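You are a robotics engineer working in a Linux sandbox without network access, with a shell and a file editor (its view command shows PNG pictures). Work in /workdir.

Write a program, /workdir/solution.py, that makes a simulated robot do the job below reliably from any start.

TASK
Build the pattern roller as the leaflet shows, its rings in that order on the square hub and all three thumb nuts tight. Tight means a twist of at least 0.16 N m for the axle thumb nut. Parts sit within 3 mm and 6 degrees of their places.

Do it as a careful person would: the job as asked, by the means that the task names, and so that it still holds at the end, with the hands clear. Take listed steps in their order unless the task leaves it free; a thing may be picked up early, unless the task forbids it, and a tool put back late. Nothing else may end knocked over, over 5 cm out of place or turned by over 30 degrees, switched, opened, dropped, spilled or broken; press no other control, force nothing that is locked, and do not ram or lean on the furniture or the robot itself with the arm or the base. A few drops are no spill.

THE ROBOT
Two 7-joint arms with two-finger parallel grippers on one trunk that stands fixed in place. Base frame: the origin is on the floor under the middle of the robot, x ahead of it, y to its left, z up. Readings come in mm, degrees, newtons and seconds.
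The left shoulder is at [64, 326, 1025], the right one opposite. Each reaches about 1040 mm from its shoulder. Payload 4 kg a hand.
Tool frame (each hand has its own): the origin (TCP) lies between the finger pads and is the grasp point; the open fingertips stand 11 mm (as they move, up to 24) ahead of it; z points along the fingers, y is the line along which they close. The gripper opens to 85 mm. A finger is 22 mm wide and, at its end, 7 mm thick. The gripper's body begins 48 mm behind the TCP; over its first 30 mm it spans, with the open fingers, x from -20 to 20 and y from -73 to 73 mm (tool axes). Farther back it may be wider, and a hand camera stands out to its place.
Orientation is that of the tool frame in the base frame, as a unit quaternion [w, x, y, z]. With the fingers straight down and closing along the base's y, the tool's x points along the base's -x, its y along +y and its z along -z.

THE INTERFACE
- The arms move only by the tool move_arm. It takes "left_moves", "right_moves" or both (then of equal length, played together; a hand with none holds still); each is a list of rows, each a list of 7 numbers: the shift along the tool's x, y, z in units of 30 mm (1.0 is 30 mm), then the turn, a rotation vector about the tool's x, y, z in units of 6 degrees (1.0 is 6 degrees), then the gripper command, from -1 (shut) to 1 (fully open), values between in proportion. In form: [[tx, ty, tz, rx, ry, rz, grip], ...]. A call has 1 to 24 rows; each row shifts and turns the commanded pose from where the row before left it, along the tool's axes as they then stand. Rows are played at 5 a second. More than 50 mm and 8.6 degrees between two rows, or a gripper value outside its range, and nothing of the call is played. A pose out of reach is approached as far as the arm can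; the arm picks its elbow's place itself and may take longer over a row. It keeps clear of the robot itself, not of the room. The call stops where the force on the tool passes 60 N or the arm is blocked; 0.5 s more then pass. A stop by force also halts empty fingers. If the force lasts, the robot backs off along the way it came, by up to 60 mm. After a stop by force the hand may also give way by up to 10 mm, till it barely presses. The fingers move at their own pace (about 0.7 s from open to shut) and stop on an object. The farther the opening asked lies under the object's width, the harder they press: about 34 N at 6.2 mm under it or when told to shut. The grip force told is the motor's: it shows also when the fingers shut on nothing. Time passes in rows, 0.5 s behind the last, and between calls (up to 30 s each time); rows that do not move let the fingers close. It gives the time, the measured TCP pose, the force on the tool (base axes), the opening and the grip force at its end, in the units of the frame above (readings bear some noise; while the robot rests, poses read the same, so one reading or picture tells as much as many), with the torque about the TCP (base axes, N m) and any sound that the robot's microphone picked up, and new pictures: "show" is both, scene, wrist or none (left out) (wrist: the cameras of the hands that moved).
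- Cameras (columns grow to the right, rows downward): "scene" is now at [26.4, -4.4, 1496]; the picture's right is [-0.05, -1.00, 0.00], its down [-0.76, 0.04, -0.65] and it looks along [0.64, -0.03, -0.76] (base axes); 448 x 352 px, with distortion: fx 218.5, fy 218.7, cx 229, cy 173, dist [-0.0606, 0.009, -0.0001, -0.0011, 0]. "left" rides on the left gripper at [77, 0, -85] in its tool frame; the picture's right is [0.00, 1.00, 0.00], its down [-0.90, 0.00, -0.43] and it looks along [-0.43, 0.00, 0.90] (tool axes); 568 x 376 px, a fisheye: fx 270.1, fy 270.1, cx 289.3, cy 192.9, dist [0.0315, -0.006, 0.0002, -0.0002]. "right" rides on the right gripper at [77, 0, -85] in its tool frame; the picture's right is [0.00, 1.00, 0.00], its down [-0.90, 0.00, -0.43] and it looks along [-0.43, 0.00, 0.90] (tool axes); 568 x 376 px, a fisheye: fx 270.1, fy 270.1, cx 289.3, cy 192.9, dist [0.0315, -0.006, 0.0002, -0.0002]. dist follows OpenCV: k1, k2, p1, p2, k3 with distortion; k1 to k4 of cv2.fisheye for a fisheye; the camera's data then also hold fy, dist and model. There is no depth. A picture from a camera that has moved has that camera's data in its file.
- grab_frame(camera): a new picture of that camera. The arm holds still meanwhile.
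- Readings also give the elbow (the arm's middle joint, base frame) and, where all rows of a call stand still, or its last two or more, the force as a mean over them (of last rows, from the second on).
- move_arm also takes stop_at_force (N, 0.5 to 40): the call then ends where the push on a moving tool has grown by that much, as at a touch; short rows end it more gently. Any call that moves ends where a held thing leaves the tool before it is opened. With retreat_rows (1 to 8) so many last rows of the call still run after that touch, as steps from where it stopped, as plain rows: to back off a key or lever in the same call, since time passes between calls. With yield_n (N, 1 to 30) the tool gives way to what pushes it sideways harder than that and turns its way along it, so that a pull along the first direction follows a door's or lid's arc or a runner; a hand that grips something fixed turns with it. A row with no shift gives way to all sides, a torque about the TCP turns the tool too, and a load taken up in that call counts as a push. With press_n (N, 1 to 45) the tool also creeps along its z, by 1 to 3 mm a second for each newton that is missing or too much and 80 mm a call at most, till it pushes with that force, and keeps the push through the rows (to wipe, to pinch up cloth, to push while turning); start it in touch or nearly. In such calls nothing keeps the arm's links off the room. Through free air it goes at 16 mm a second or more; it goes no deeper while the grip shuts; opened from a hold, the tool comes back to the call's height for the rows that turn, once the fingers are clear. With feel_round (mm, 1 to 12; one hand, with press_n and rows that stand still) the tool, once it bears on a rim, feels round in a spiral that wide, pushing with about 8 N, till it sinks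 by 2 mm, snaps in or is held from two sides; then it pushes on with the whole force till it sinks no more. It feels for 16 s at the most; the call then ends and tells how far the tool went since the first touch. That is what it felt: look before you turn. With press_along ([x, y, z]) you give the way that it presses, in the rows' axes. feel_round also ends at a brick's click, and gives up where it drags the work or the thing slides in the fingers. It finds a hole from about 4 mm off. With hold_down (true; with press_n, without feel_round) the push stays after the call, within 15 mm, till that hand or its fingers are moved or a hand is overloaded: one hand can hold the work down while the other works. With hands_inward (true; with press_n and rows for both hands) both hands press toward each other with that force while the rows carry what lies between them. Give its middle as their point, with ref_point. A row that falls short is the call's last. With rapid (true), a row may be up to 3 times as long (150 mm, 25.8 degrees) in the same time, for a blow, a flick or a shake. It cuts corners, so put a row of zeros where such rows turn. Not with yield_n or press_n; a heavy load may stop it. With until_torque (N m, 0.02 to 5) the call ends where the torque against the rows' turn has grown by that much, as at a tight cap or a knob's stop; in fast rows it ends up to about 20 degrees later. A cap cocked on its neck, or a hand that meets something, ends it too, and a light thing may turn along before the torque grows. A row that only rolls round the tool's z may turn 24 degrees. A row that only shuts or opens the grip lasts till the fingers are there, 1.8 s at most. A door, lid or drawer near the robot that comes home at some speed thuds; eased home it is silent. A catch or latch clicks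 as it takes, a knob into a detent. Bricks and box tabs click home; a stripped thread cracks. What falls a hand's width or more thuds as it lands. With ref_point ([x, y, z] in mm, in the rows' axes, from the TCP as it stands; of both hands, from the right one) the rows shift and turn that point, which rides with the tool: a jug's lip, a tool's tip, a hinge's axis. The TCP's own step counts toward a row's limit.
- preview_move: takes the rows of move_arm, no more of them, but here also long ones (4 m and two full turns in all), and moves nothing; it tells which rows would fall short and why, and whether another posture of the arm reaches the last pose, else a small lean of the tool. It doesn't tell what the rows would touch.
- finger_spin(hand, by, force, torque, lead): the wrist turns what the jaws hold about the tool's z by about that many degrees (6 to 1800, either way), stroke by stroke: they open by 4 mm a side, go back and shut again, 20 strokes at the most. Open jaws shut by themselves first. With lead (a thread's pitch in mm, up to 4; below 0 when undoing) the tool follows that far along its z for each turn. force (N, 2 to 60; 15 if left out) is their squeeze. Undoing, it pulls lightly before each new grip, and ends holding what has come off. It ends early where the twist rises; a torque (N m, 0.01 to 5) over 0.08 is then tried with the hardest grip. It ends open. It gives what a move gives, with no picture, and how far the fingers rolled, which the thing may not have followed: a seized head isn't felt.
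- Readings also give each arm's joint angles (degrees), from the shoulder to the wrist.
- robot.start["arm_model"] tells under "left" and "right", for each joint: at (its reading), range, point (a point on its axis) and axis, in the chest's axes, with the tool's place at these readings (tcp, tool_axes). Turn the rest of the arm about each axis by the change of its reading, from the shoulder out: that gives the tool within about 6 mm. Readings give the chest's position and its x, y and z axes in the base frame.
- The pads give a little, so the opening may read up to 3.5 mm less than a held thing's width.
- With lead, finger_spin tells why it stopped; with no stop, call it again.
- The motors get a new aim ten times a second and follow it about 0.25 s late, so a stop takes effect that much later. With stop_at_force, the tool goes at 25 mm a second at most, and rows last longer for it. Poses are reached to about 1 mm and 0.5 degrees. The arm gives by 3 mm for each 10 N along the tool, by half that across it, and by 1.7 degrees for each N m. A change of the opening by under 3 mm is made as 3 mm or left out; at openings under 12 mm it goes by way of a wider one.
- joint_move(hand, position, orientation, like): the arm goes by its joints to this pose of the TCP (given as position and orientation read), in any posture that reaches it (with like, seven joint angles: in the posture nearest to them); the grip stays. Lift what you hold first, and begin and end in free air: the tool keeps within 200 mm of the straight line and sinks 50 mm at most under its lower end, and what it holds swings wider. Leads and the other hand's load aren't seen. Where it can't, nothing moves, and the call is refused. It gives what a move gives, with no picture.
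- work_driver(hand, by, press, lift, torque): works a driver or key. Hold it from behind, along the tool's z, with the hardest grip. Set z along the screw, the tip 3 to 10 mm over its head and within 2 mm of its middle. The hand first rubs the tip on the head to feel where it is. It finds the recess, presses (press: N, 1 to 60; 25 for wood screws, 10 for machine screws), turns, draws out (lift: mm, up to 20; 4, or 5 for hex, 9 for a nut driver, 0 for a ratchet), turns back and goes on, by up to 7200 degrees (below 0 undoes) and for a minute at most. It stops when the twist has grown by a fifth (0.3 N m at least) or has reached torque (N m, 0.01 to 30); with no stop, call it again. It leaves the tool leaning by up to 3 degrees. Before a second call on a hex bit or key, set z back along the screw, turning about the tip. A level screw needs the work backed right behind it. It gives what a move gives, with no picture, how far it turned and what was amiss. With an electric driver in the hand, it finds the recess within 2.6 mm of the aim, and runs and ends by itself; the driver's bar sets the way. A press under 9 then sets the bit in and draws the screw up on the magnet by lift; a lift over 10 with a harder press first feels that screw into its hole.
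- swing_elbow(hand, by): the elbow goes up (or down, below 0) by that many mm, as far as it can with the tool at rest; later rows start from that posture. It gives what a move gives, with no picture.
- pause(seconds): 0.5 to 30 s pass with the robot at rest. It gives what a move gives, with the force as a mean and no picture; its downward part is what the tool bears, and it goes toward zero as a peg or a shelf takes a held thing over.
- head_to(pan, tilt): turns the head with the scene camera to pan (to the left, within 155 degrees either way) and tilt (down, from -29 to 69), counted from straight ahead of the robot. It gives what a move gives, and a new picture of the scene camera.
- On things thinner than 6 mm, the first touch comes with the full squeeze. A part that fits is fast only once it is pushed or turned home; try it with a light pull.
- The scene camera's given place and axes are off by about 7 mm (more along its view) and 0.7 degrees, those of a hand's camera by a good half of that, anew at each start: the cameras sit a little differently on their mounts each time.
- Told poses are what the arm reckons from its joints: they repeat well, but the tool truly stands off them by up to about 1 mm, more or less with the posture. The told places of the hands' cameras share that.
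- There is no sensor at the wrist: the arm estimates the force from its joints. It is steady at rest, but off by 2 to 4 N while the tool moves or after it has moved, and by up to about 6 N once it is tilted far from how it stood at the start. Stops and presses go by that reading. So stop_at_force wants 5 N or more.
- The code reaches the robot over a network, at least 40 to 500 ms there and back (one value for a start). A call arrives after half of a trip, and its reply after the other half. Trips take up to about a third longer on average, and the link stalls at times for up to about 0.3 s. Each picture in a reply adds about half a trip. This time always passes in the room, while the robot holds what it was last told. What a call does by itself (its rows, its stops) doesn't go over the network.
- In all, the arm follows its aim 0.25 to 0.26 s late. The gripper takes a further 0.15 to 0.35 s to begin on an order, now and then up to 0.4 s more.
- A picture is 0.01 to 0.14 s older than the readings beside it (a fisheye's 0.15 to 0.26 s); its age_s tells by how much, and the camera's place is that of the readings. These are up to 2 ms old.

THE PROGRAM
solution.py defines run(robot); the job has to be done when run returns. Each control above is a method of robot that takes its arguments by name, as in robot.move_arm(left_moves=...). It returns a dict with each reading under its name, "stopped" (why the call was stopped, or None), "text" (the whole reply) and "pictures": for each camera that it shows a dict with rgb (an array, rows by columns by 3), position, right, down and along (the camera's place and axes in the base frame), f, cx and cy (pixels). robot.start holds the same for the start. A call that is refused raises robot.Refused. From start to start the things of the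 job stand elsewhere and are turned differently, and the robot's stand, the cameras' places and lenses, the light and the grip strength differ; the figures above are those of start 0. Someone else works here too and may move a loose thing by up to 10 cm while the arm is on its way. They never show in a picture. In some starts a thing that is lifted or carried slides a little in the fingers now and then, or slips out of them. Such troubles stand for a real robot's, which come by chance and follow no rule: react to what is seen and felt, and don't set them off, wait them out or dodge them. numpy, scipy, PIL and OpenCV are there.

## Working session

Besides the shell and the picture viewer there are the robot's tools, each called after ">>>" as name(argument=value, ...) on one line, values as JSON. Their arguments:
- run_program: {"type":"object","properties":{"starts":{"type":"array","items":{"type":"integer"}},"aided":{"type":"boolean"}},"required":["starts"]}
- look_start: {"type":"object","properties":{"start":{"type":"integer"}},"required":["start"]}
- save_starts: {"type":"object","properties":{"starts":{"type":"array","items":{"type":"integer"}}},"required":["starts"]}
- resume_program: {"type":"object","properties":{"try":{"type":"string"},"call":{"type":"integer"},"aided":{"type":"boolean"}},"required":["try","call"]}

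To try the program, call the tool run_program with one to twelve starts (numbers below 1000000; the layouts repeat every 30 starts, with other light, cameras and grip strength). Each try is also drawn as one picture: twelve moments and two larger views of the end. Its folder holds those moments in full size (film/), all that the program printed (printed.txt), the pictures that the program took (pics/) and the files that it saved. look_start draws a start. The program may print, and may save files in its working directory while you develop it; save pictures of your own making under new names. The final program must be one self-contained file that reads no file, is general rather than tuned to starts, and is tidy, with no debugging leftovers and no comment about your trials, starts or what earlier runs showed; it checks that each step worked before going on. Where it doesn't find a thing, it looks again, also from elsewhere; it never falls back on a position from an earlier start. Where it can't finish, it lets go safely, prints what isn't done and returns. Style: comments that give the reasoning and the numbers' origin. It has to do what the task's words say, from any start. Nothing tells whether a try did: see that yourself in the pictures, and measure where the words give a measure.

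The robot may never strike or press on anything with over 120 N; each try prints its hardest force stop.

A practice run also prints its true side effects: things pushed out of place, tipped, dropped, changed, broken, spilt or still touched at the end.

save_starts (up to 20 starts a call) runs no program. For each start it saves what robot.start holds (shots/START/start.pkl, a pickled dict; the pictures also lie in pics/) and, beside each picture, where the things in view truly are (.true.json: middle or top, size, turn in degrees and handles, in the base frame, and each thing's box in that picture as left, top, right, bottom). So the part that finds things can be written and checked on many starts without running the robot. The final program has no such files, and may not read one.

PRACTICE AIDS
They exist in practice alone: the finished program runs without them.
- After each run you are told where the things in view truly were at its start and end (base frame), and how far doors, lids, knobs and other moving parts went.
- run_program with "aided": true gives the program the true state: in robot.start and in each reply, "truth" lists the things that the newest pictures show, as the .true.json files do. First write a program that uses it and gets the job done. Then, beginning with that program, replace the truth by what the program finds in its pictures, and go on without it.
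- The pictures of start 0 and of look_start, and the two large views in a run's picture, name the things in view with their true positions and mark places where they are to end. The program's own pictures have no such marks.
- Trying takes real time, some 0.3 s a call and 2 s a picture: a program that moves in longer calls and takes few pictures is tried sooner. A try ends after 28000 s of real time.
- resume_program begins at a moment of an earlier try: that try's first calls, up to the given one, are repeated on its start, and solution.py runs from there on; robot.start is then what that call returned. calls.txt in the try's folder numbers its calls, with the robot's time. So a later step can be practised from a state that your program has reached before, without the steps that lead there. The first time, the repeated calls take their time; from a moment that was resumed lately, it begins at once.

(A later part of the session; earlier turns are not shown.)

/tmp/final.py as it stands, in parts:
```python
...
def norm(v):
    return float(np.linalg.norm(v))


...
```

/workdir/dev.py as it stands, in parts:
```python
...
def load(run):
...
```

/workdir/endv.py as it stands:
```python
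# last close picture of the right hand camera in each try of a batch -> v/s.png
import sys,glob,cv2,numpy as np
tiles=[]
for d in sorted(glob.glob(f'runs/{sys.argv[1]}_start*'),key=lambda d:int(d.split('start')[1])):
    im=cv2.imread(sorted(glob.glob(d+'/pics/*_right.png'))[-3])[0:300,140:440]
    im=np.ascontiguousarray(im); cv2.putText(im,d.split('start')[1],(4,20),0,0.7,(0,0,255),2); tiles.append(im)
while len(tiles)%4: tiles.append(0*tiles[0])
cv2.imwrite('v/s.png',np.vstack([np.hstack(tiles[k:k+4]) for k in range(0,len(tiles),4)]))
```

View /workdir/v/s.png

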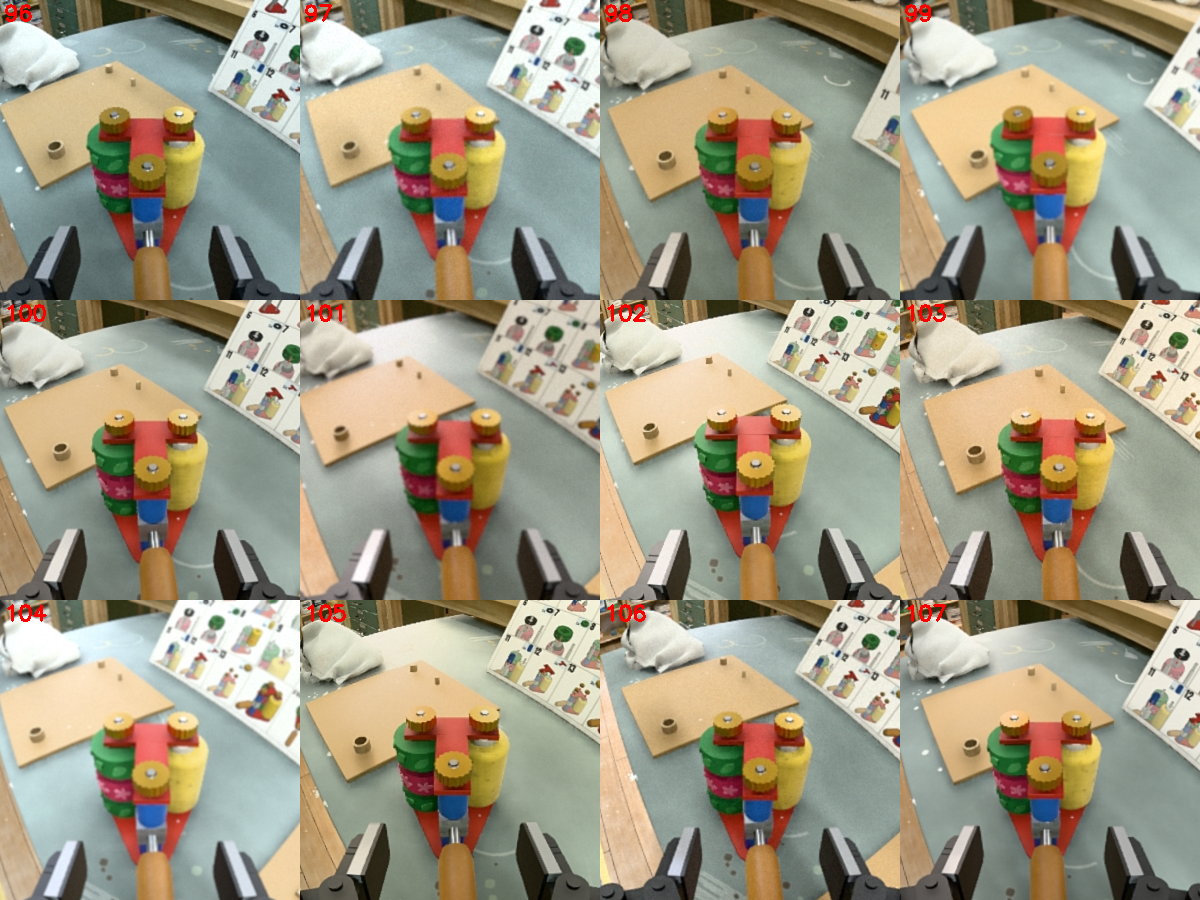

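>>> run_program(starts=[108,109,110,111,112,113,114,115,116,117,118,119])

```text
start 108: the program ran to its end; ended at 1547 s after 480 calls; force stops 0; side effects: none; picture: runs/034_start108/film.png
truly, at the start (base frame, mm): pattern roller frame middle [635.0, 17.0, 803.0], turned 82.0 degrees; square hub middle [729.0, 355.0, 798.0], turned 165.0 degrees; leaf ring middle [530.0, 421.0, 760.0], turned -119.0 degrees; ring spacer middle [648.0, 366.0, 752.0], turned -86.0 degrees; flower ring middle [771.0, 250.0, 762.0], turned -56.0 degrees; ring spacer middle [647.0, 295.0, 752.0], turned 138.0 degrees; leaf ring middle [637.0, 454.0, 760.0], turned -86.0 degrees; flanged bush middle [572.0, 318.0, 758.0], turned -171.0 degrees; foam feed sleeve middle [802.0, 478.0, 787.0], turned 24.0 degrees; flanged bush middle [559.0, 275.0, 760.0], turned -86.0 degrees; tie sleeve middle [611.0, -163.0, 765.0], turned 156.0 degrees; tie sleeve middle [556.0, -167.0, 765.0], turned -74.0 degrees; roller handle middle [792.0, -276.0, 763.0], turned 73.0 degrees; top plate middle [766.0, -167.0, 759.0], turned -91.0 degrees; axle thumb nut middle [610.0, -319.0, 755.0], turned -117.0 degrees; axle thumb nut middle [730.0, -91.0, 752.0], turned -82.0 degrees
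truly, at the end (base frame, mm): pattern roller frame middle [636.0, 69.0, 803.0], turned -37.0 degrees; square hub middle [633.0, 112.0, 795.0], turned 144.0 degrees; leaf ring middle [633.0, 112.0, 829.0], turned -127.0 degrees; flower ring middle [633.0, 112.0, 795.0], turned -126.0 degrees; leaf ring middle [633.0, 112.0, 761.0], turned -126.0 degrees; foam feed sleeve middle [680.0, 77.0, 795.0], turned -12.0 degrees; flanged bush middle [679.0, 77.0, 834.0], turned -143.0 degrees; tie sleeve middle [617.0, 43.0, 763.0], turned -160.0 degrees; tie sleeve middle [617.0, 43.0, 828.0], turned -22.0 degrees; roller handle middle [585.0, 1.0, 794.0], turned -37.0 degrees; top plate middle [637.0, 69.0, 848.0], turned -37.0 degrees; axle thumb nut middle [633.0, 112.0, 858.0], turned -66.0 degrees; axle thumb nut middle [617.0, 43.0, 858.0], turned -169.0 degrees; axle thumb nut middle [679.0, 77.0, 858.0], turned -80.0 degrees; parts board middle [648.0, 366.0, 752.0], turned -86.0 degrees; parts board middle [693.0, -226.0, 750.0], turned -91.0 degrees
Looking again: the right arm was stopped: stopped in row 6 (right hand): the held thing left the tool
The roller is built and its three nuts are tight.

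start 109: the program ran to its end; ended at 1684 s after 538 calls; force stops 0; side effects: none; picture: runs/034_start109/film.png
truly, at the start (base frame, mm): pattern roller frame middle [695.0, -65.0, 803.0], turned -176.0 degrees; square hub middle [933.0, 192.0, 754.0], turned -9.0 degrees; leaf ring middle [566.0, 270.0, 759.0], turned -2.0 degrees; ring spacer middle [648.0, 206.0, 752.0], turned 47.0 degrees; flower ring middle [737.0, 206.0, 762.0], turned 106.0 degrees; ring spacer middle [738.0, 94.0, 752.0], turned 88.0 degrees; leaf ring middle [707.0, 303.0, 760.0], turned -90.0 degrees; flanged bush middle [574.0, 178.0, 758.0], turned 20.0 degrees; foam feed sleeve middle [850.0, 319.0, 790.0], turned 4.0 degrees; flanged bush middle [617.0, 130.0, 760.0], turned -90.0 degrees; tie sleeve middle [827.0, -191.0, 752.0], turned -25.0 degrees; tie sleeve middle [654.0, -372.0, 765.0], turned 10.0 degrees; roller handle middle [739.0, -478.0, 763.0], turned 78.0 degrees; top plate middle [772.0, -299.0, 759.0], turned -87.0 degrees; axle thumb nut middle [735.0, -385.0, 755.0], turned 47.0 degrees; axle thumb nut middle [715.0, -223.0, 751.0], turned -166.0 degrees
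truly, at the end (base frame, mm): pattern roller frame middle [614.0, -22.0, 803.0], turned -35.0 degrees; square hub middle [609.0, 20.0, 795.0], turned 55.0 degrees; leaf ring middle [608.0, 20.0, 829.0], turned -125.0 degrees; flower ring middle [608.0, 20.0, 795.0], turned 55.0 degrees; leaf ring middle [609.0, 21.0, 761.0], turned -125.0 degrees; foam feed sleeve middle [656.0, -12.0, 795.0], turned -27.0 degrees; flanged bush middle [657.0, -12.0, 834.0], turned -29.0 degrees; tie sleeve middle [596.0, -49.0, 828.0], turned -143.0 degrees; tie sleeve middle [595.0, -49.0, 762.0], turned 40.0 degrees; roller handle middle [566.0, -93.0, 794.0], turned -34.0 degrees; top plate middle [614.0, -22.0, 848.0], turned -35.0 degrees; axle thumb nut middle [656.0, -12.0, 858.0], turned 77.0 degrees; axle thumb nut middle [596.0, -49.0, 858.0], turned 178.0 degrees; axle thumb nut middle [609.0, 21.0, 858.0], turned -84.0 degrees; parts board middle [703.0, -362.0, 750.0], turned -87.0 degrees; parts board middle [712.0, 215.0, 752.0], turned -90.0 degrees
Looking again: there is no room to grip the hub
Looking again: the right arm can't reach there
Looking again: there is no room to grip the hub
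The roller is built and its three nuts are tight.

start 110: the program ran to its end; ended at 1444 s after 399 calls; force stops 0; side effects: none; picture: runs/034_start110/film.png
truly, at the start (base frame, mm): pattern roller frame middle [629.0, 75.0, 803.0], turned 63.0 degrees; square hub middle [559.0, 334.0, 798.0], turned 173.0 degrees; leaf ring middle [547.0, 400.0, 760.0], turned -84.0 degrees; ring spacer middle [666.0, 324.0, 752.0], turned 31.0 degrees; flower ring middle [778.0, 208.0, 762.0], turned 155.0 degrees; ring spacer middle [665.0, 201.0, 752.0], turned 88.0 degrees; leaf ring middle [638.0, 409.0, 760.0], turned -84.0 degrees; flanged bush middle [804.0, 284.0, 756.0], turned 133.0 degrees; foam feed sleeve middle [738.0, 419.0, 790.0], turned -84.0 degrees; flanged bush middle [566.0, 228.0, 760.0], turned -84.0 degrees; tie sleeve middle [560.0, -250.0, 765.0], turned -132.0 degrees; tie sleeve middle [642.0, -126.0, 765.0], turned 166.0 degrees; roller handle middle [719.0, -353.0, 762.0], turned 163.0 degrees; top plate middle [755.0, -187.0, 759.0], turned -86.0 degrees; axle thumb nut middle [558.0, -135.0, 755.0], turned -118.0 degrees; axle thumb nut middle [633.0, -362.0, 755.0], turned 43.0 degrees
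truly, at the end (base frame, mm): pattern roller frame middle [633.0, 66.0, 803.0], turned -34.0 degrees; square hub middle [626.0, 110.0, 795.0], turned 147.0 degrees; leaf ring middle [626.0, 110.0, 829.0], turned -123.0 degrees; flower ring middle [626.0, 109.0, 795.0], turned 147.0 degrees; leaf ring middle [626.0, 110.0, 761.0], turned -123.0 degrees; foam feed sleeve middle [675.0, 78.0, 795.0], turned -119.0 degrees; flanged bush middle [675.0, 78.0, 834.0], turned -119.0 degrees; tie sleeve middle [615.0, 39.0, 828.0], turned -96.0 degrees; tie sleeve middle [615.0, 40.0, 762.0], turned 166.0 degrees; roller handle middle [585.0, -4.0, 794.0], turned -34.0 degrees; top plate middle [633.0, 67.0, 848.0], turned -34.0 degrees; axle thumb nut middle [626.0, 109.0, 858.0], turned -93.0 degrees; axle thumb nut middle [675.0, 77.0, 858.0], turned 131.0 degrees; axle thumb nut middle [615.0, 39.0, 858.0], turned 103.0 degrees; parts board middle [652.0, 322.0, 752.0], turned -84.0 degrees; parts board middle [688.0, -252.0, 750.0], turned -86.0 degrees
The roller is built and its three nuts are tight.

start 111: the program ran to its end; ended at 2072 s after 600 calls; force stops 0; side effects: none; picture: runs/034_start111/film.png
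truly, at the start (base frame, mm): pattern roller frame middle [608.0, -52.0, 803.0], turned -150.0 degrees; square hub middle [756.0, 251.0, 798.0], turned -97.0 degrees; leaf ring middle [519.0, 393.0, 758.0], turned -10.0 degrees; ring spacer middle [645.0, 222.0, 752.0], turned -173.0 degrees; flower ring middle [788.0, 136.0, 761.0], turned -152.0 degrees; ring spacer middle [636.0, 132.0, 752.0], turned -28.0 degrees; leaf ring middle [722.0, 359.0, 760.0], turned 103.0 degrees; flanged bush middle [545.0, 302.0, 758.0], turned 89.0 degrees; foam feed sleeve middle [803.0, 329.0, 790.0], turned -13.0 degrees; flanged bush middle [551.0, 184.0, 760.0], turned -97.0 degrees; tie sleeve middle [590.0, -227.0, 765.0], turned -173.0 degrees; tie sleeve middle [588.0, -446.0, 765.0], turned -1.0 degrees; roller handle middle [759.0, -382.0, 763.0], turned 100.0 degrees; top plate middle [751.0, -249.0, 759.0], turned -83.0 degrees; axle thumb nut middle [541.0, -250.0, 755.0], turned -52.0 degrees; axle thumb nut middle [671.0, -442.0, 755.0], turned -164.0 degrees
truly, at the end (base frame, mm): pattern roller frame middle [596.0, -21.0, 803.0], turned -14.0 degrees; square hub middle [576.0, 18.0, 795.0], turned 77.0 degrees; leaf ring middle [576.0, 18.0, 829.0], turned -13.0 degrees; flower ring middle [576.0, 18.0, 795.0], turned 167.0 degrees; leaf ring middle [576.0, 17.0, 761.0], turned 77.0 degrees; foam feed sleeve middle [632.0, 4.0, 795.0], turned -23.0 degrees; flanged bush middle [633.0, 4.0, 834.0], turned -128.0 degrees; tie sleeve middle [588.0, -52.0, 762.0], turned -156.0 degrees; tie sleeve middle [588.0, -52.0, 828.0], turned 26.0 degrees; roller handle middle [576.0, -103.0, 794.0], turned -14.0 degrees; top plate middle [596.0, -20.0, 848.0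], turned -14.0 degrees; axle thumb nut middle [588.0, -52.0, 858.0], turned -88.0 degrees; axle thumb nut middle [576.0, 18.0, 858.0], turned -136.0 degrees; axle thumb nut middle [632.0, 4.0, 858.0], turned -20.0 degrees; parts board middle [656.0, 258.0, 752.0], turned -97.0 degrees; parts board middle [688.0, -318.0, 750.0], turned -83.0 degrees
Looking again: the frame has slipped out of the fingers
Looking again: the frame is no longer where it was
Looking again: the hub wasn't found
Looking again: the hub is no longer where it was
Looking again: there is no room to grip the hub
Looking again: the fingers didn't get round the sleeve
The roller is built and its three nuts are tight.

start 112: the program ran to its end; ended at 1338 s after 404 calls; force stops 0; side effects: none; picture: runs/034_start112/film.png
truly, at the start (base frame, mm): pattern roller frame middle [674.0, -63.0, 803.0], turned 52.0 degrees; square hub middle [793.0, 277.0, 798.0], turned 120.0 degrees; leaf ring middle [548.0, 369.0, 760.0], turned 1.0 degrees; ring spacer middle [584.0, 264.0, 752.0], turned -145.0 degrees; flower ring middle [752.0, 158.0, 762.0], turned 21.0 degrees; ring spacer middle [657.0, 146.0, 750.0], turned -119.0 degrees; leaf ring middle [651.0, 387.0, 760.0], turned -94.0 degrees; flanged bush middle [647.0, 225.0, 758.0], turned 94.0 degrees; foam feed sleeve middle [796.0, 353.0, 790.0], turned 20.0 degrees; flanged bush middle [568.0, 201.0, 760.0], turned -92.0 degrees; tie sleeve middle [689.0, -361.0, 765.0], turned 65.0 degrees; tie sleeve middle [686.0, -416.0, 765.0], turned 1.0 degrees; roller handle middle [809.0, -387.0, 761.0], turned -24.0 degrees; top plate middle [729.0, -245.0, 759.0], turned -89.0 degrees; axle thumb nut middle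 [612.0, -375.0, 755.0], turned 21.0 degrees; axle thumb nut middle [520.0, -241.0, 755.0], turned 25.0 degrees
truly, at the end (base frame, mm): pattern roller frame middle [612.0, -4.0, 803.0], turned -34.0 degrees; square hub middle [606.0, 39.0, 795.0], turned 56.0 degrees; leaf ring middle [606.0, 40.0, 829.0], turned -34.0 degrees; flower ring middle [606.0, 39.0, 795.0], turned -34.0 degrees; leaf ring middle [605.0, 39.0, 761.0], turned -124.0 degrees; foam feed sleeve middle [654.0, 6.0, 795.0], turned -12.0 degrees; flanged bush middle [654.0, 7.0, 834.0], turned -99.0 degrees; tie sleeve middle [594.0, -31.0, 762.0], turned 116.0 degrees; tie sleeve middle [593.0, -31.0, 828.0], turned 57.0 degrees; roller handle middle [564.0, -74.0, 794.0], turned -35.0 degrees; top plate middle [612.0, -4.0, 848.0], turned -35.0 degrees; axle thumb nut middle [654.0, 7.0, 858.0], turned 45.0 degrees; axle thumb nut middle [606.0, 39.0, 858.0], turned 18.0 degrees; axle thumb nut middle [593.0, -31.0, 858.0], turned 10.0 degrees; parts board middle [659.0, -307.0, 750.0], turned -89.0 degrees; parts board middle [666.0, 282.0, 752.0], turned -92.0 degrees
The roller is built and its three nuts are tight.

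start 113: the program ran to its end; ended at 1565 s after 467 calls; force stops 0; side effects: none; picture: runs/034_start113/film.png
truly, at the start (base frame, mm): pattern roller frame middle [677.0, -65.0, 803.0], turned -46.0 degrees; square hub middle [790.0, 297.0, 798.0], turned -52.0 degrees; leaf ring middle [527.0, 357.0, 760.0], turned 134.0 degrees; ring spacer middle [698.0, 249.0, 752.0], turned 111.0 degrees; flower ring middle [809.0, 194.0, 761.0], turned 53.0 degrees; ring spacer middle [633.0, 151.0, 752.0], turned -31.0 degrees; leaf ring middle [649.0, 358.0, 760.0], turned 41.0 degrees; flanged bush middle [547.0, 283.0, 758.0], turned -92.0 degrees; foam feed sleeve middle [815.0, 413.0, 786.0], turned 66.0 degrees; flanged bush middle [567.0, 180.0, 760.0], turned -90.0 degrees; tie sleeve middle [674.0, -222.0, 765.0], turned 88.0 degrees; tie sleeve middle [544.0, -426.0, 765.0], turned 30.0 degrees; roller handle middle [573.0, -204.0, 763.0], turned -72.0 degrees; top plate middle [748.0, -250.0, 759.0], turned -94.0 degrees; axle thumb nut middle [611.0, -453.0, 747.0], turned -38.0 degrees; axle thumb nut middle [723.0, -416.0, 755.0], turned 20.0 degrees
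truly, at the end (base frame, mm): pattern roller frame middle [616.0, 10.0, 803.0], turned -35.0 degrees; square hub middle [611.0, 54.0, 795.0], turned -125.0 degrees; leaf ring middle [611.0, 54.0, 829.0], turned 145.0 degrees; flower ring middle [611.0, 54.0, 795.0], turned 54.0 degrees; leaf ring middle [612.0, 54.0, 761.0], turned -35.0 degrees; foam feed sleeve middle [659.0, 21.0, 795.0], turned 10.0 degrees; flanged bush middle [659.0, 20.0, 834.0], turned -114.0 degrees; tie sleeve middle [598.0, -16.0, 762.0], turned 142.0 degrees; tie sleeve middle [598.0, -16.0, 828.0], turned 76.0 degrees; roller handle middle [568.0, -60.0, 794.0], turned -34.0 degrees; top plate middle [617.0, 11.0, 848.0], turned -35.0 degrees; axle thumb nut middle [611.0, 53.0, 858.0], turned 73.0 degrees; axle thumb nut middle [659.0, 21.0, 858.0], turned 119.0 degrees; axle thumb nut middle [598.0, -16.0, 858.0], turned 122.0 degrees; parts board middle [673.0, -305.0, 750.0], turned -94.0 degrees; parts board middle [662.0, 265.0, 752.0], turned -90.0 degrees
Looking again: the right arm was stopped: stopped in row 7 (right hand): the held thing left the tool
The roller is built and its three nuts are tight.

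start 114: the program ran to its end; ended at 1760 s after 613 calls; force stops 0; side effects: none; picture: runs/034_start114/film.png
truly, at the start (base frame, mm): pattern roller frame middle [709.0, -88.0, 803.0], turned 62.0 degrees; square hub middle [732.0, 294.0, 798.0], turned -76.0 degrees; leaf ring middle [535.0, 322.0, 760.0], turned 140.0 degrees; ring spacer middle [637.0, 269.0, 752.0], turned 119.0 degrees; flower ring middle [783.0, 161.0, 762.0], turned -122.0 degrees; ring spacer middle [662.0, 180.0, 752.0], turned -90.0 degrees; leaf ring middle [697.0, 366.0, 760.0], turned -98.0 degrees; flanged bush middle [671.0, 124.0, 755.0], turned -180.0 degrees; foam feed sleeve middle [810.0, 401.0, 787.0], turned 134.0 degrees; flanged bush middle [567.0, 180.0, 760.0], turned -90.0 degrees; tie sleeve middle [645.0, -177.0, 752.0], turned 3.0 degrees; tie sleeve middle [546.0, -425.0, 765.0], turned -151.0 degrees; roller handle middle [695.0, -420.0, 763.0], turned -100.0 degrees; top plate middle [740.0, -267.0, 759.0], turned -87.0 degrees; axle thumb nut middle [633.0, -347.0, 755.0], turned 46.0 degrees; axle thumb nut middle [520.0, -323.0, 750.0], turned 115.0 degrees
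truly, at the end (base frame, mm): pattern roller frame middle [612.0, 16.0, 803.0], turned -35.0 degrees; square hub middle [606.0, 59.0, 795.0], turned -126.0 degrees; leaf ring middle [606.0, 59.0, 829.0], turned 54.0 degrees; flower ring middle [607.0, 59.0, 795.0], turned -127.0 degrees; leaf ring middle [607.0, 59.0, 761.0], turned -127.0 degrees; foam feed sleeve middle [655.0, 25.0, 795.0], turned 102.0 degrees; flanged bush middle [654.0, 25.0, 834.0], turned -104.0 degrees; tie sleeve middle [593.0, -10.0, 828.0], turned -15.0 degrees; tie sleeve middle [593.0, -10.0, 762.0], turned -71.0 degrees; roller handle middle [562.0, -53.0, 794.0], turned -36.0 degrees; top plate middle [611.0, 16.0, 848.0], turned -36.0 degrees; axle thumb nut middle [593.0, -10.0, 858.0], turned 46.0 degrees; axle thumb nut middle [607.0, 59.0, 858.0], turned 129.0 degrees; axle thumb nut middle [654.0, 26.0, 858.0], turned 148.0 degrees; parts board middle [671.0, -330.0, 750.0], turned -87.0 degrees; parts board middle [662.0, 265.0, 752.0], turned -90.0 degrees
Looking again: the right arm was stopped: stopped in row 5 (right hand): the held thing left the tool
Looking again: the right arm was stopped: stopped in row 11 (right hand): the held thing left the tool
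Looking again: the nut is no longer where it was
Looking again: the right arm was stopped: stopped in row 6 (right hand): the held thing left the tool
Looking again: the right arm was stopped: stopped in row 11 (right hand): the held thing left the tool
The roller is built and its three nuts are tight.

start 115: the program ran to its end; ended at 1418 s after 439 calls; force stops 0; side effects: none; picture: runs/034_start115/film.png
truly, at the start (base frame, mm): pattern roller frame middle [704.0, -149.0, 803.0], turned 116.0 degrees; square hub middle [816.0, 299.0, 790.0], turned 138.0 degrees; leaf ring middle [575.0, 241.0, 760.0], turned -91.0 degrees; ring spacer middle [707.0, 158.0, 752.0], turned 4.0 degrees; flower ring middle [726.0, 37.0, 762.0], turned -93.0 degrees; ring spacer middle [645.0, 40.0, 752.0], turned -115.0 degrees; leaf ring middle [728.0, 253.0, 760.0], turned 72.0 degrees; flanged bush middle [530.0, 60.0, 758.0], turned -166.0 degrees; foam feed sleeve middle [510.0, 165.0, 787.0], turned 87.0 degrees; flanged bush middle [574.0, 68.0, 760.0], turned -91.0 degrees; tie sleeve middle [763.0, -576.0, 752.0], turned -178.0 degrees; tie sleeve middle [679.0, -536.0, 765.0], turned 6.0 degrees; roller handle middle [714.0, -490.0, 763.0], turned -90.0 degrees; top plate middle [733.0, -355.0, 759.0], turned -90.0 degrees; axle thumb nut middle [510.0, -487.0, 749.0], turned -165.0 degrees; axle thumb nut middle [526.0, -557.0, 749.0], turned 129.0 degrees
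truly, at the end (base frame, mm): pattern roller frame middle [585.0, -84.0, 803.0], turned -36.0 degrees; leaf ring middle [582.0, -40.0, 829.0], turned -126.0 degrees; flower ring middle [581.0, -40.0, 795.0], turned -125.0 degrees; leaf ring middle [581.0, -40.0, 761.0], turned 55.0 degrees; foam feed sleeve middle [628.0, -75.0, 795.0], turned 77.0 degrees; flanged bush middle [628.0, -75.0, 834.0], turned -118.0 degrees; tie sleeve middle [566.0, -110.0, 828.0], turned 123.0 degrees; tie sleeve middle [565.0, -110.0, 762.0], turned 121.0 degrees; roller handle middle [535.0, -153.0, 794.0], turned -36.0 degrees; top plate middle [586.0, -83.0, 848.0], turned -37.0 degrees; axle thumb nut middle [581.0, -40.0, 858.0], turned -40.0 degrees; axle thumb nut middle [628.0, -75.0, 858.0], turned -147.0 degrees; axle thumb nut middle [566.0, -110.0, 858.0], turned -87.0 degrees; white work shorts middle [644.0, 471.0, 773.0], its own corners (two of the hem, then the upper outer ends) [[598.0, 481.0, 741.0], [607.0, 352.0, 741.0], [712.0, 352.0, 746.0], [737.0, 501.0, 742.0]], the middle of its top edge [664.0, 395.0, 741.0], 18% lying open; parts board middle [662.0, -415.0, 750.0], turned -90.0 degrees; parts board middle [670.0, 152.0, 752.0], turned -91.0 degrees
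Looking again: the nut is no longer where it was
The roller is built and its three nuts are tight.

start 116: the program ran to its end; ended at 1543 s after 423 calls; force stops 0; side effects: none; picture: runs/034_start116/film.png
truly, at the start (base frame, mm): pattern roller frame middle [622.0, 18.0, 803.0], turned 57.0 degrees; square hub middle [735.0, 234.0, 798.0], turned -120.0 degrees; leaf ring middle [588.0, 284.0, 760.0], turned -10.0 degrees; ring spacer middle [769.0, 306.0, 752.0], turned 15.0 degrees; flower ring middle [749.0, 136.0, 761.0], turned -169.0 degrees; ring spacer middle [612.0, 198.0, 752.0], turned 171.0 degrees; leaf ring middle [644.0, 359.0, 760.0], turned -90.0 degrees; flanged bush middle [707.0, 301.0, 758.0], turned 79.0 degrees; foam feed sleeve middle [803.0, 402.0, 787.0], turned 21.0 degrees; flanged bush middle [556.0, 185.0, 760.0], turned -90.0 degrees; tie sleeve middle [599.0, -262.0, 765.0], turned -63.0 degrees; tie sleeve middle [642.0, -285.0, 765.0], turned -92.0 degrees; roller handle middle [813.0, -384.0, 763.0], turned -25.0 degrees; top plate middle [771.0, -216.0, 759.0], turned -92.0 degrees; axle thumb nut middle [736.0, -400.0, 755.0], turned 52.0 degrees; axle thumb nut middle [734.0, -302.0, 755.0], turned 87.0 degrees
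truly, at the end (base frame, mm): pattern roller frame middle [624.0, 26.0, 803.0], turned -33.0 degrees; square hub middle [617.0, 69.0, 795.0], turned -124.0 degrees; leaf ring middle [617.0, 69.0, 829.0], turned -34.0 degrees; flower ring middle [617.0, 69.0, 795.0], turned 147.0 degrees; leaf ring middle [617.0, 69.0, 761.0], turned -123.0 degrees; foam feed sleeve middle [666.0, 38.0, 795.0], turned -3.0 degrees; flanged bush middle [666.0, 38.0, 834.0], turned -107.0 degrees; tie sleeve middle [606.0, -1.0, 828.0], turned -44.0 degrees; tie sleeve middle [606.0, 0.0, 762.0], turned -36.0 degrees; roller handle middle [578.0, -46.0, 794.0], turned -32.0 degrees; top plate middle [625.0, 27.0, 848.0], turned -33.0 degrees; axle thumb nut middle [617.0, 69.0, 858.0], turned 92.0 degrees; axle thumb nut middle [666.0, 38.0, 858.0], turned 117.0 degrees; axle thumb nut middle [606.0, -1.0, 858.0], turned -65.0 degrees; parts board middle [650.0, 271.0, 752.0], turned -90.0 degrees; parts board middle [698.0, -273.0, 750.0], turned -92.0 degrees
Looking again: the spacer is no longer where it was
The roller is built and its three nuts are tight.

start 117: the program ran to its end; ended at 1642 s after 548 calls; force stops 0; side effects: none; picture: runs/034_start117/film.png
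truly, at the start (base frame, mm): pattern roller frame middle [667.0, 43.0, 803.0], turned 125.0 degrees; square hub middle [742.0, 337.0, 798.0], turned 127.0 degrees; leaf ring middle [565.0, 453.0, 760.0], turned -90.0 degrees; ring spacer middle [587.0, 369.0, 752.0], turned -155.0 degrees; flower ring middle [788.0, 240.0, 762.0], turned -49.0 degrees; ring spacer middle [669.0, 233.0, 751.0], turned -53.0 degrees; leaf ring middle [652.0, 463.0, 760.0], turned 155.0 degrees; flanged bush middle [510.0, 320.0, 755.0], turned -74.0 degrees; foam feed sleeve middle [797.0, 452.0, 790.0], turned -27.0 degrees; flanged bush middle [567.0, 280.0, 760.0], turned -90.0 degrees; tie sleeve middle [569.0, -266.0, 765.0], turned -45.0 degrees; tie sleeve middle [814.0, -120.0, 757.0], turned 42.0 degrees; roller handle middle [790.0, -268.0, 762.0], turned -153.0 degrees; top plate middle [720.0, -143.0, 759.0], turned -90.0 degrees; axle thumb nut middle [694.0, -228.0, 755.0], turned -12.0 degrees; axle thumb nut middle [514.0, -160.0, 755.0], turned 24.0 degrees
truly, at the end (base frame, mm): pattern roller frame middle [616.0, 73.0, 803.0], turned -39.0 degrees; square hub middle [614.0, 117.0, 795.0], turned 51.0 degrees; leaf ring middle [614.0, 117.0, 829.0], turned -129.0 degrees; flower ring middle [614.0, 117.0, 795.0], turned -39.0 degrees; ring spacer middle [614.0, 116.0, 813.0], turned -39.0 degrees; leaf ring middle [614.0, 117.0, 761.0], turned 141.0 degrees; flanged bush middle [660.0, 80.0, 834.0], turned 89.0 degrees; foam feed sleeve middle [660.0, 80.0, 795.0], turned -54.0 degrees; tie sleeve middle [596.0, 48.0, 828.0], turned -44.0 degrees; tie sleeve middle [596.0, 48.0, 762.0], turned 65.0 degrees; roller handle middle [563.0, 7.0, 794.0], turned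 -39.0 degrees; top plate middle [616.0, 73.0, 848.0], turned -40.0 degrees; axle thumb nut middle [659.0, 80.0, 858.0], turned 2.0 degrees; axle thumb nut middle [596.0, 47.0, 858.0], turned -13.0 degrees; axle thumb nut middle [614.0, 116.0, 858.0], turned 80.0 degrees; parts board middle [662.0, 365.0, 752.0], turned -90.0 degrees
Looking again: the left arm was stopped: stopped in row 8 (left hand): the held thing left the tool
Looking again: the right arm was stopped: stopped in row 6 (right hand): the held thing left the tool
The roller is built and its three nuts are tight.

start 118: the program ran to its end; ended at 1734 s after 520 calls; force stops 0; side effects: none; picture: runs/034_start118/film.png
truly, at the start (base frame, mm): pattern roller frame middle [732.0, -64.0, 803.0], turned 67.0 degrees; square hub middle [577.0, 251.0, 798.0], turned 131.0 degrees; leaf ring middle [513.0, 361.0, 758.0], turned -33.0 degrees; ring spacer middle [506.0, 213.0, 749.0], turned -22.0 degrees; flower ring middle [763.0, 235.0, 762.0], turned -51.0 degrees; ring spacer middle [593.0, 344.0, 752.0], turned 177.0 degrees; leaf ring middle [657.0, 353.0, 760.0], turned -90.0 degrees; flanged bush middle [682.0, 262.0, 758.0], turned -52.0 degrees; foam feed sleeve middle [815.0, 364.0, 788.0], turned 38.0 degrees; flanged bush middle [567.0, 180.0, 760.0], turned -90.0 degrees; tie sleeve middle [614.0, -398.0, 765.0], turned -83.0 degrees; tie sleeve middle [584.0, -186.0, 765.0], turned 124.0 degrees; roller handle middle [805.0, -421.0, 762.0], turned -65.0 degrees; top plate middle [736.0, -260.0, 759.0], turned -93.0 degrees; axle thumb nut middle [527.0, -248.0, 755.0], turned 65.0 degrees; axle thumb nut middle [669.0, -342.0, 755.0], turned -174.0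 degrees
truly, at the end (base frame, mm): pattern roller frame middle [624.0, 34.0, 803.0], turned -35.0 degrees; square hub middle [618.0, 78.0, 795.0], turned 145.0 degrees; leaf ring middle [618.0, 79.0, 829.0], turned -36.0 degrees; flower ring middle [618.0, 78.0, 795.0], turned -35.0 degrees; leaf ring middle [618.0, 78.0, 761.0], turned -125.0 degrees; foam feed sleeve middle [667.0, 45.0, 795.0], turned 4.0 degrees; flanged bush middle [666.0, 45.0, 834.0], turned -110.0 degrees; tie sleeve middle [605.0, 9.0, 762.0], turned -9.0 degrees; tie sleeve middle [605.0, 8.0, 828.0], turned 144.0 degrees; roller handle middle [576.0, -36.0, 794.0], turned -34.0 degrees; top plate middle [624.0, 35.0, 848.0], turned -35.0 degrees; axle thumb nut middle [605.0, 8.0, 858.0], turned 45.0 degrees; axle thumb nut middle [666.0, 45.0, 858.0], turned -156.0 degrees; axle thumb nut middle [618.0, 78.0, 858.0], turned -120.0 degrees; parts board middle [661.0, -316.0, 750.0], turned -93.0 degrees; parts board middle [662.0, 265.0, 752.0], turned -90.0 degrees
Looking again: the left arm was stopped: stopped in row 11 (left hand): the held thing left the tool
Looking again: the handle wasn't found
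Looking again: the right arm was stopped: stopped in row 7 (right hand): the held thing left the tool
The roller is built and its three nuts are tight.

start 119: the program ran to its end; ended at 1715 s after 519 calls; force stops 0; side effects: none; picture: runs/034_start119/film.png
truly, at the start (base frame, mm): pattern roller frame middle [674.0, 98.0, 803.0], turned -65.0 degrees; square hub middle [740.0, 387.0, 798.0], turned 15.0 degrees; leaf ring middle [512.0, 423.0, 758.0], turned -7.0 degrees; ring spacer middle [618.0, 347.0, 752.0], turned 91.0 degrees; flower ring middle [757.0, 277.0, 762.0], turned -90.0 degrees; ring spacer middle [686.0, 296.0, 752.0], turned 117.0 degrees; leaf ring middle [648.0, 429.0, 760.0], turned -35.0 degrees; flanged bush middle [510.0, 222.0, 750.0], turned -26.0 degrees; foam feed sleeve middle [822.0, 408.0, 787.0], turned -5.0 degrees; flanged bush middle [567.0, 280.0, 760.0], turned -90.0 degrees; tie sleeve middle [761.0, -231.0, 765.0], turned 105.0 degrees; tie sleeve middle [516.0, -47.0, 752.0], turned 6.0 degrees; roller handle middle [752.0, -310.0, 763.0], turned 80.0 degrees; top plate middle [733.0, -155.0, 759.0], turned -90.0 degrees; axle thumb nut middle [647.0, -78.0, 751.0], turned -7.0 degrees; axle thumb nut middle [511.0, -132.0, 750.0], turned 93.0 degrees
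truly, at the end (base frame, mm): pattern roller frame middle [654.0, 75.0, 803.0], turned -33.0 degrees; square hub middle [647.0, 118.0, 795.0], turned -34.0 degrees; leaf ring middle [647.0, 118.0, 829.0], turned -124.0 degrees; flower ring middle [647.0, 118.0, 795.0], turned -124.0 degrees; leaf ring middle [647.0, 118.0, 761.0], turned -34.0 degrees; flanged bush middle [697.0, 86.0, 834.0], turned -132.0 degrees; foam feed sleeve middle [697.0, 86.0, 795.0], turned -34.0 degrees; tie sleeve middle [637.0, 48.0, 762.0], turned 110.0 degrees; tie sleeve middle [637.0, 48.0, 828.0], turned 22.0 degrees; roller handle middle [608.0, 3.0, 794.0], turned -32.0 degrees; top plate middle [654.0, 74.0, 848.0], turned -33.0 degrees; axle thumb nut middle [636.0, 47.0, 858.0], turned -115.0 degrees; axle thumb nut middle [648.0, 118.0, 858.0], turned 118.0 degrees; axle thumb nut middle [696.0, 86.0, 858.0], turned -32.0 degrees; parts board middle [662.0, 365.0, 752.0], turned -90.0 degrees; parts board middle [662.0, -215.0, 750.0], turned -90.0 degrees
Looking again: the left arm was stopped: stopped in row 18 (left hand): the held thing left the tool
Looking again: the bush is no longer where it was
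The roller is built and its three nuts are tight.
```

```bash
cd /workdir; md5sum solution.py; rm -f v/s.png; python3 endv.py 034; cat runs/03[34]_start*/printed.txt | sed 's/stopped in row [0-9]* ([a-z]* hand): //; s/the \(left\|right\) arm/arm/' | sort | uniq -c | sort -rn; echo; grep -l -E "left the tool|slipped" runs/03[34]_start*/printed.txt | wc -l; for s in $(seq 108 119); do echo -n "$s:$(grep -c finger_spin runs/034_start$s/calls.txt) "; done
```

```text
c400a45365b6615fe02693f08ee07dea  solution.py
     24 The roller is built and its three nuts are tight.
     13 Looking again: arm was stopped: the held thing left the tool
      4 Looking again: the nut is no longer where it was
      3 Looking again: there is no room to grip the hub
      2 Looking again: arm can't reach there
      1 Looking again: the spacer is no longer where it was
      1 Looking again: the sleeve is no longer where it was
      1 Looking again: the hub wasn't found
      1 Looking again: the hub is no longer where it was
      1 Looking again: the handle wasn't found
      1 Looking again: the frame is no longer where it was
      1 Looking again: the frame has slipped out of the fingers
      1 Looking again: the foam is no longer where it was
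      1 Looking again: the fingers didn't get round the sleeve
      1 Looking again: the bush is no longer where it was

9
108:12 109:12 110:12 111:12 112:12 113:12 114:12 115:12 116:12 117:12 118:12 119:12 
```

View /workdir/v/s.png

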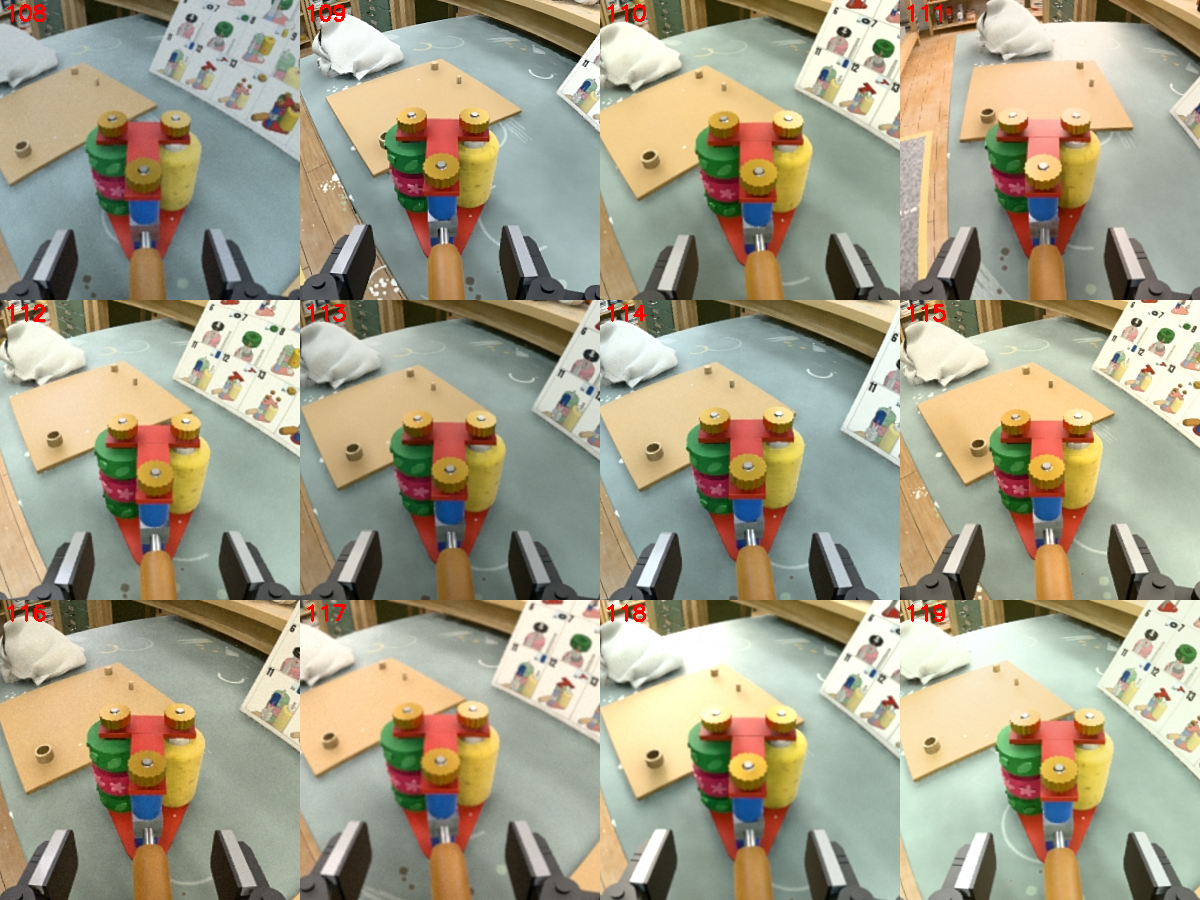

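View /workdir/runs/034_start111/film.png

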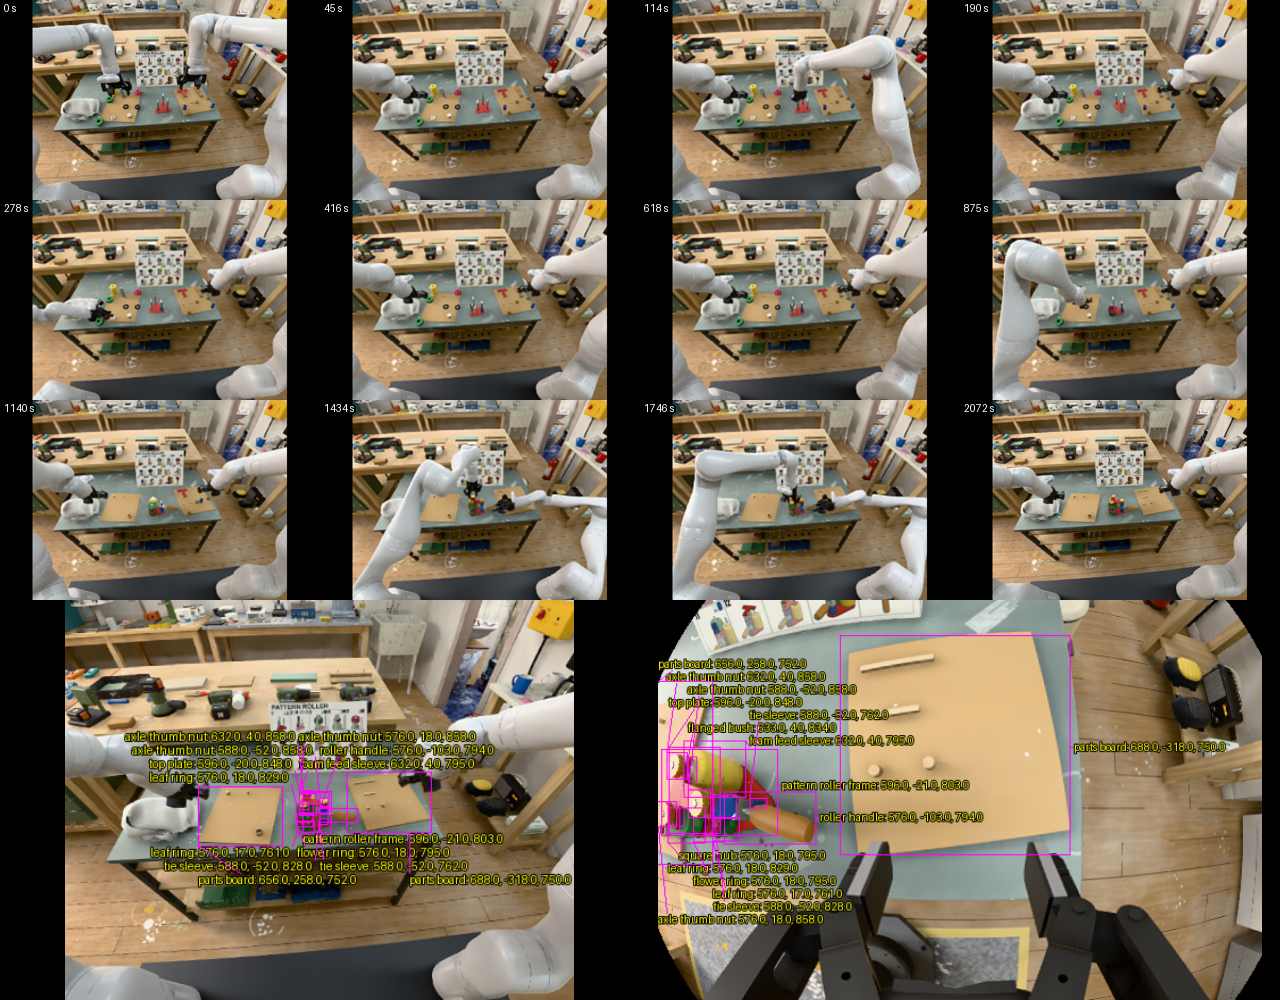

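```bash
cd /workdir && cat > /tmp/q.py <<'EOF'
import glob,json,cv2,numpy as np,os
d='runs/034_start111/pics/'; tiles=[]
fs=sorted(glob.glob(d+'*_left.png'))
for f in fs[:75]:
    j=json.load(open(f[:-4]+'.json')) if os.path.exists(f[:-4]+'.json') else None
    if not j: continue
    p=np.array(j['position'])
    if np.abs(p[:2]-[570,330]).max()<12:
        im=cv2.imread(f)[20:260,130:450].copy(); cv2.putText(im,os.path.basename(f)[:3],(4,20),0,0.7,(0,0,255),2); tiles.append(im)
tiles=tiles[:8]
while len(tiles)%4: tiles.append(0*tiles[0])
cv2.imwrite('v/s.png',np.vstack([np.hstack(tiles[k:k+4]) for k in range(0,len(tiles),4)])); print(len(tiles),len(fs))
EOF
rm -f v/s.png; python3 /tmp/q.py
```

```text
8 114
```

View /workdir/v/s.png

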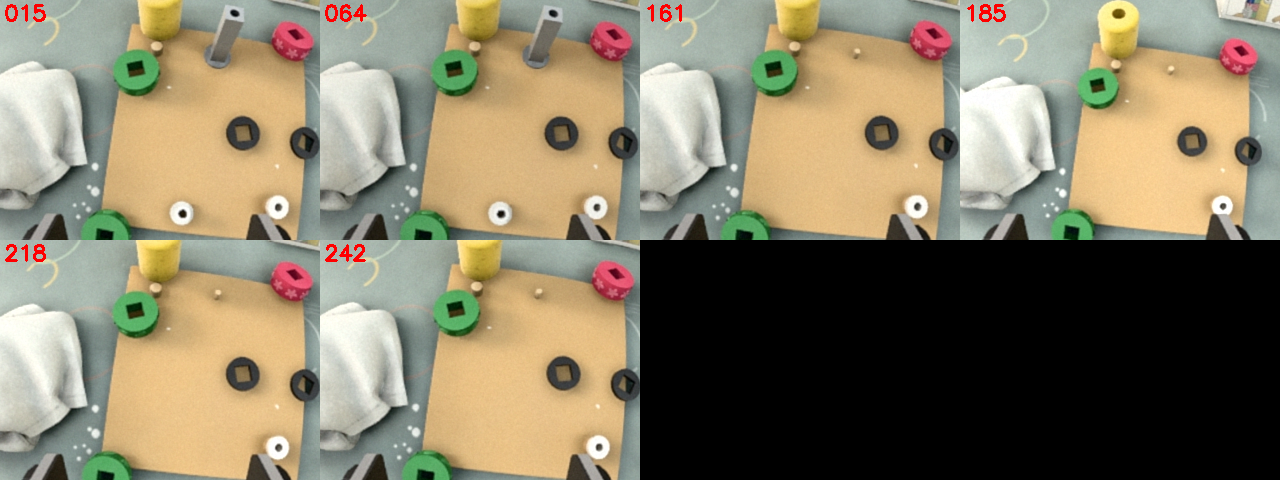

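```bash
cd /workdir && cat > /tmp/q.py <<'EOF'
import glob,json,cv2,numpy as np,os
d='runs/034_start111/pics/'; tiles=[]
fs=[f for f in sorted(glob.glob(d+'*_left.png')) if 125<=int(os.path.basename(f)[:3])<=275]
print([os.path.basename(f)[:3] for f in fs])
keep=[]
for f in fs:
    j=json.load(open(f[:-4]+'.json')); p=np.array(j['position']); a=np.array(j['along']); r=np.array([590,0,800])-p
    if r@a/np.linalg.norm(r)>0.85 and np.linalg.norm(r)<330: keep.append(f)
keep=keep[:6]+keep[6:][-6:]
for f in keep:
    im=cv2.imread(f)[30:300,130:450].copy(); cv2.putText(im,os.path.basename(f)[:3],(4,20),0,0.7,(0,0,255),2); tiles.append(im)
while len(tiles)%4: tiles.append(0*tiles[0])
cv2.imwrite('v/s.png',np.vstack([np.hstack(tiles[k:k+4]) for k in range(0,len(tiles),4)]))
EOF
rm -f v/s.png; python3 /tmp/q.py
```

```text
['127', '133', '135', '136', '142', '145', '149', '154', '155', '156', '157', '159', '160', '161', '178', '179', '180', '181', '182', '184', '185', '202', '206', '212', '213', '214', '215', '216', '217', '218', '236', '237', '238', '239', '240', '241', '242']
```

View /workdir/v/s.png

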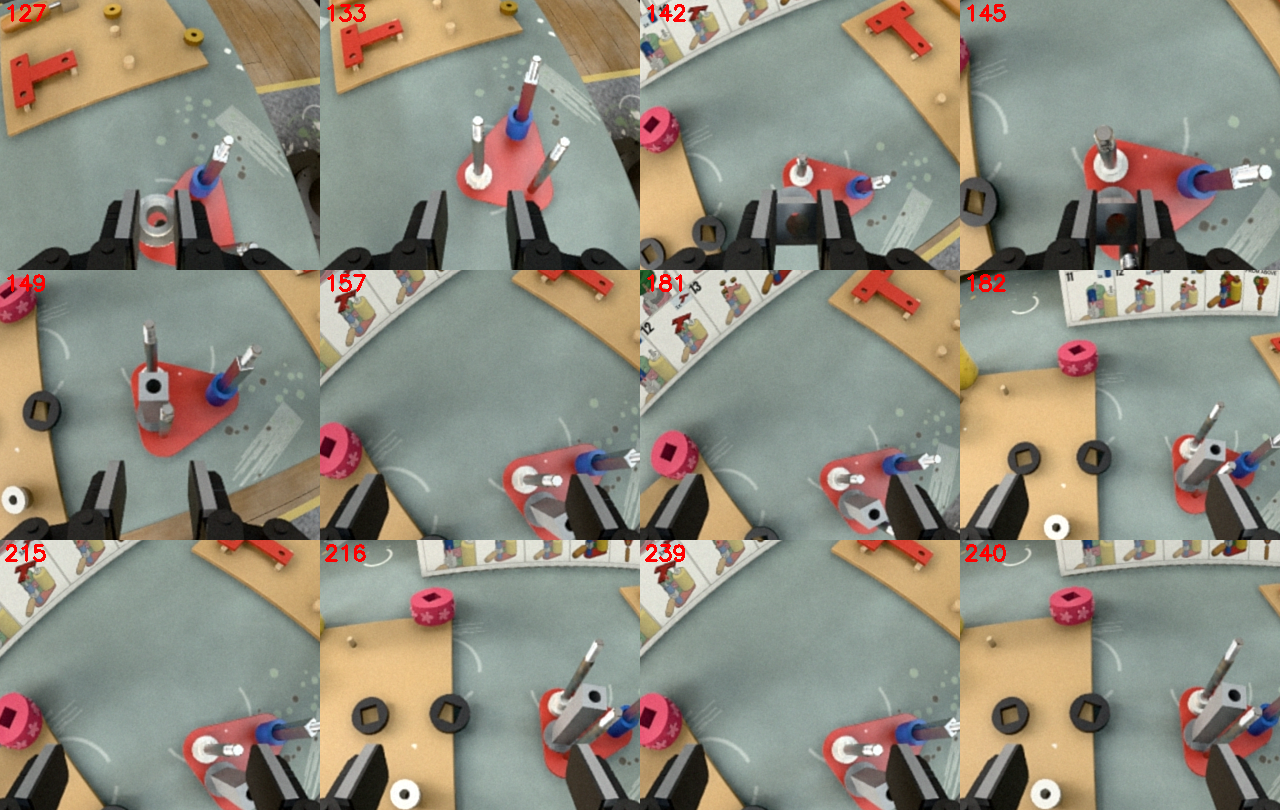

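```bash
cd /workdir; md5sum solution.py
```

```text
c400a45365b6615fe02693f08ee07dea  solution.py
```

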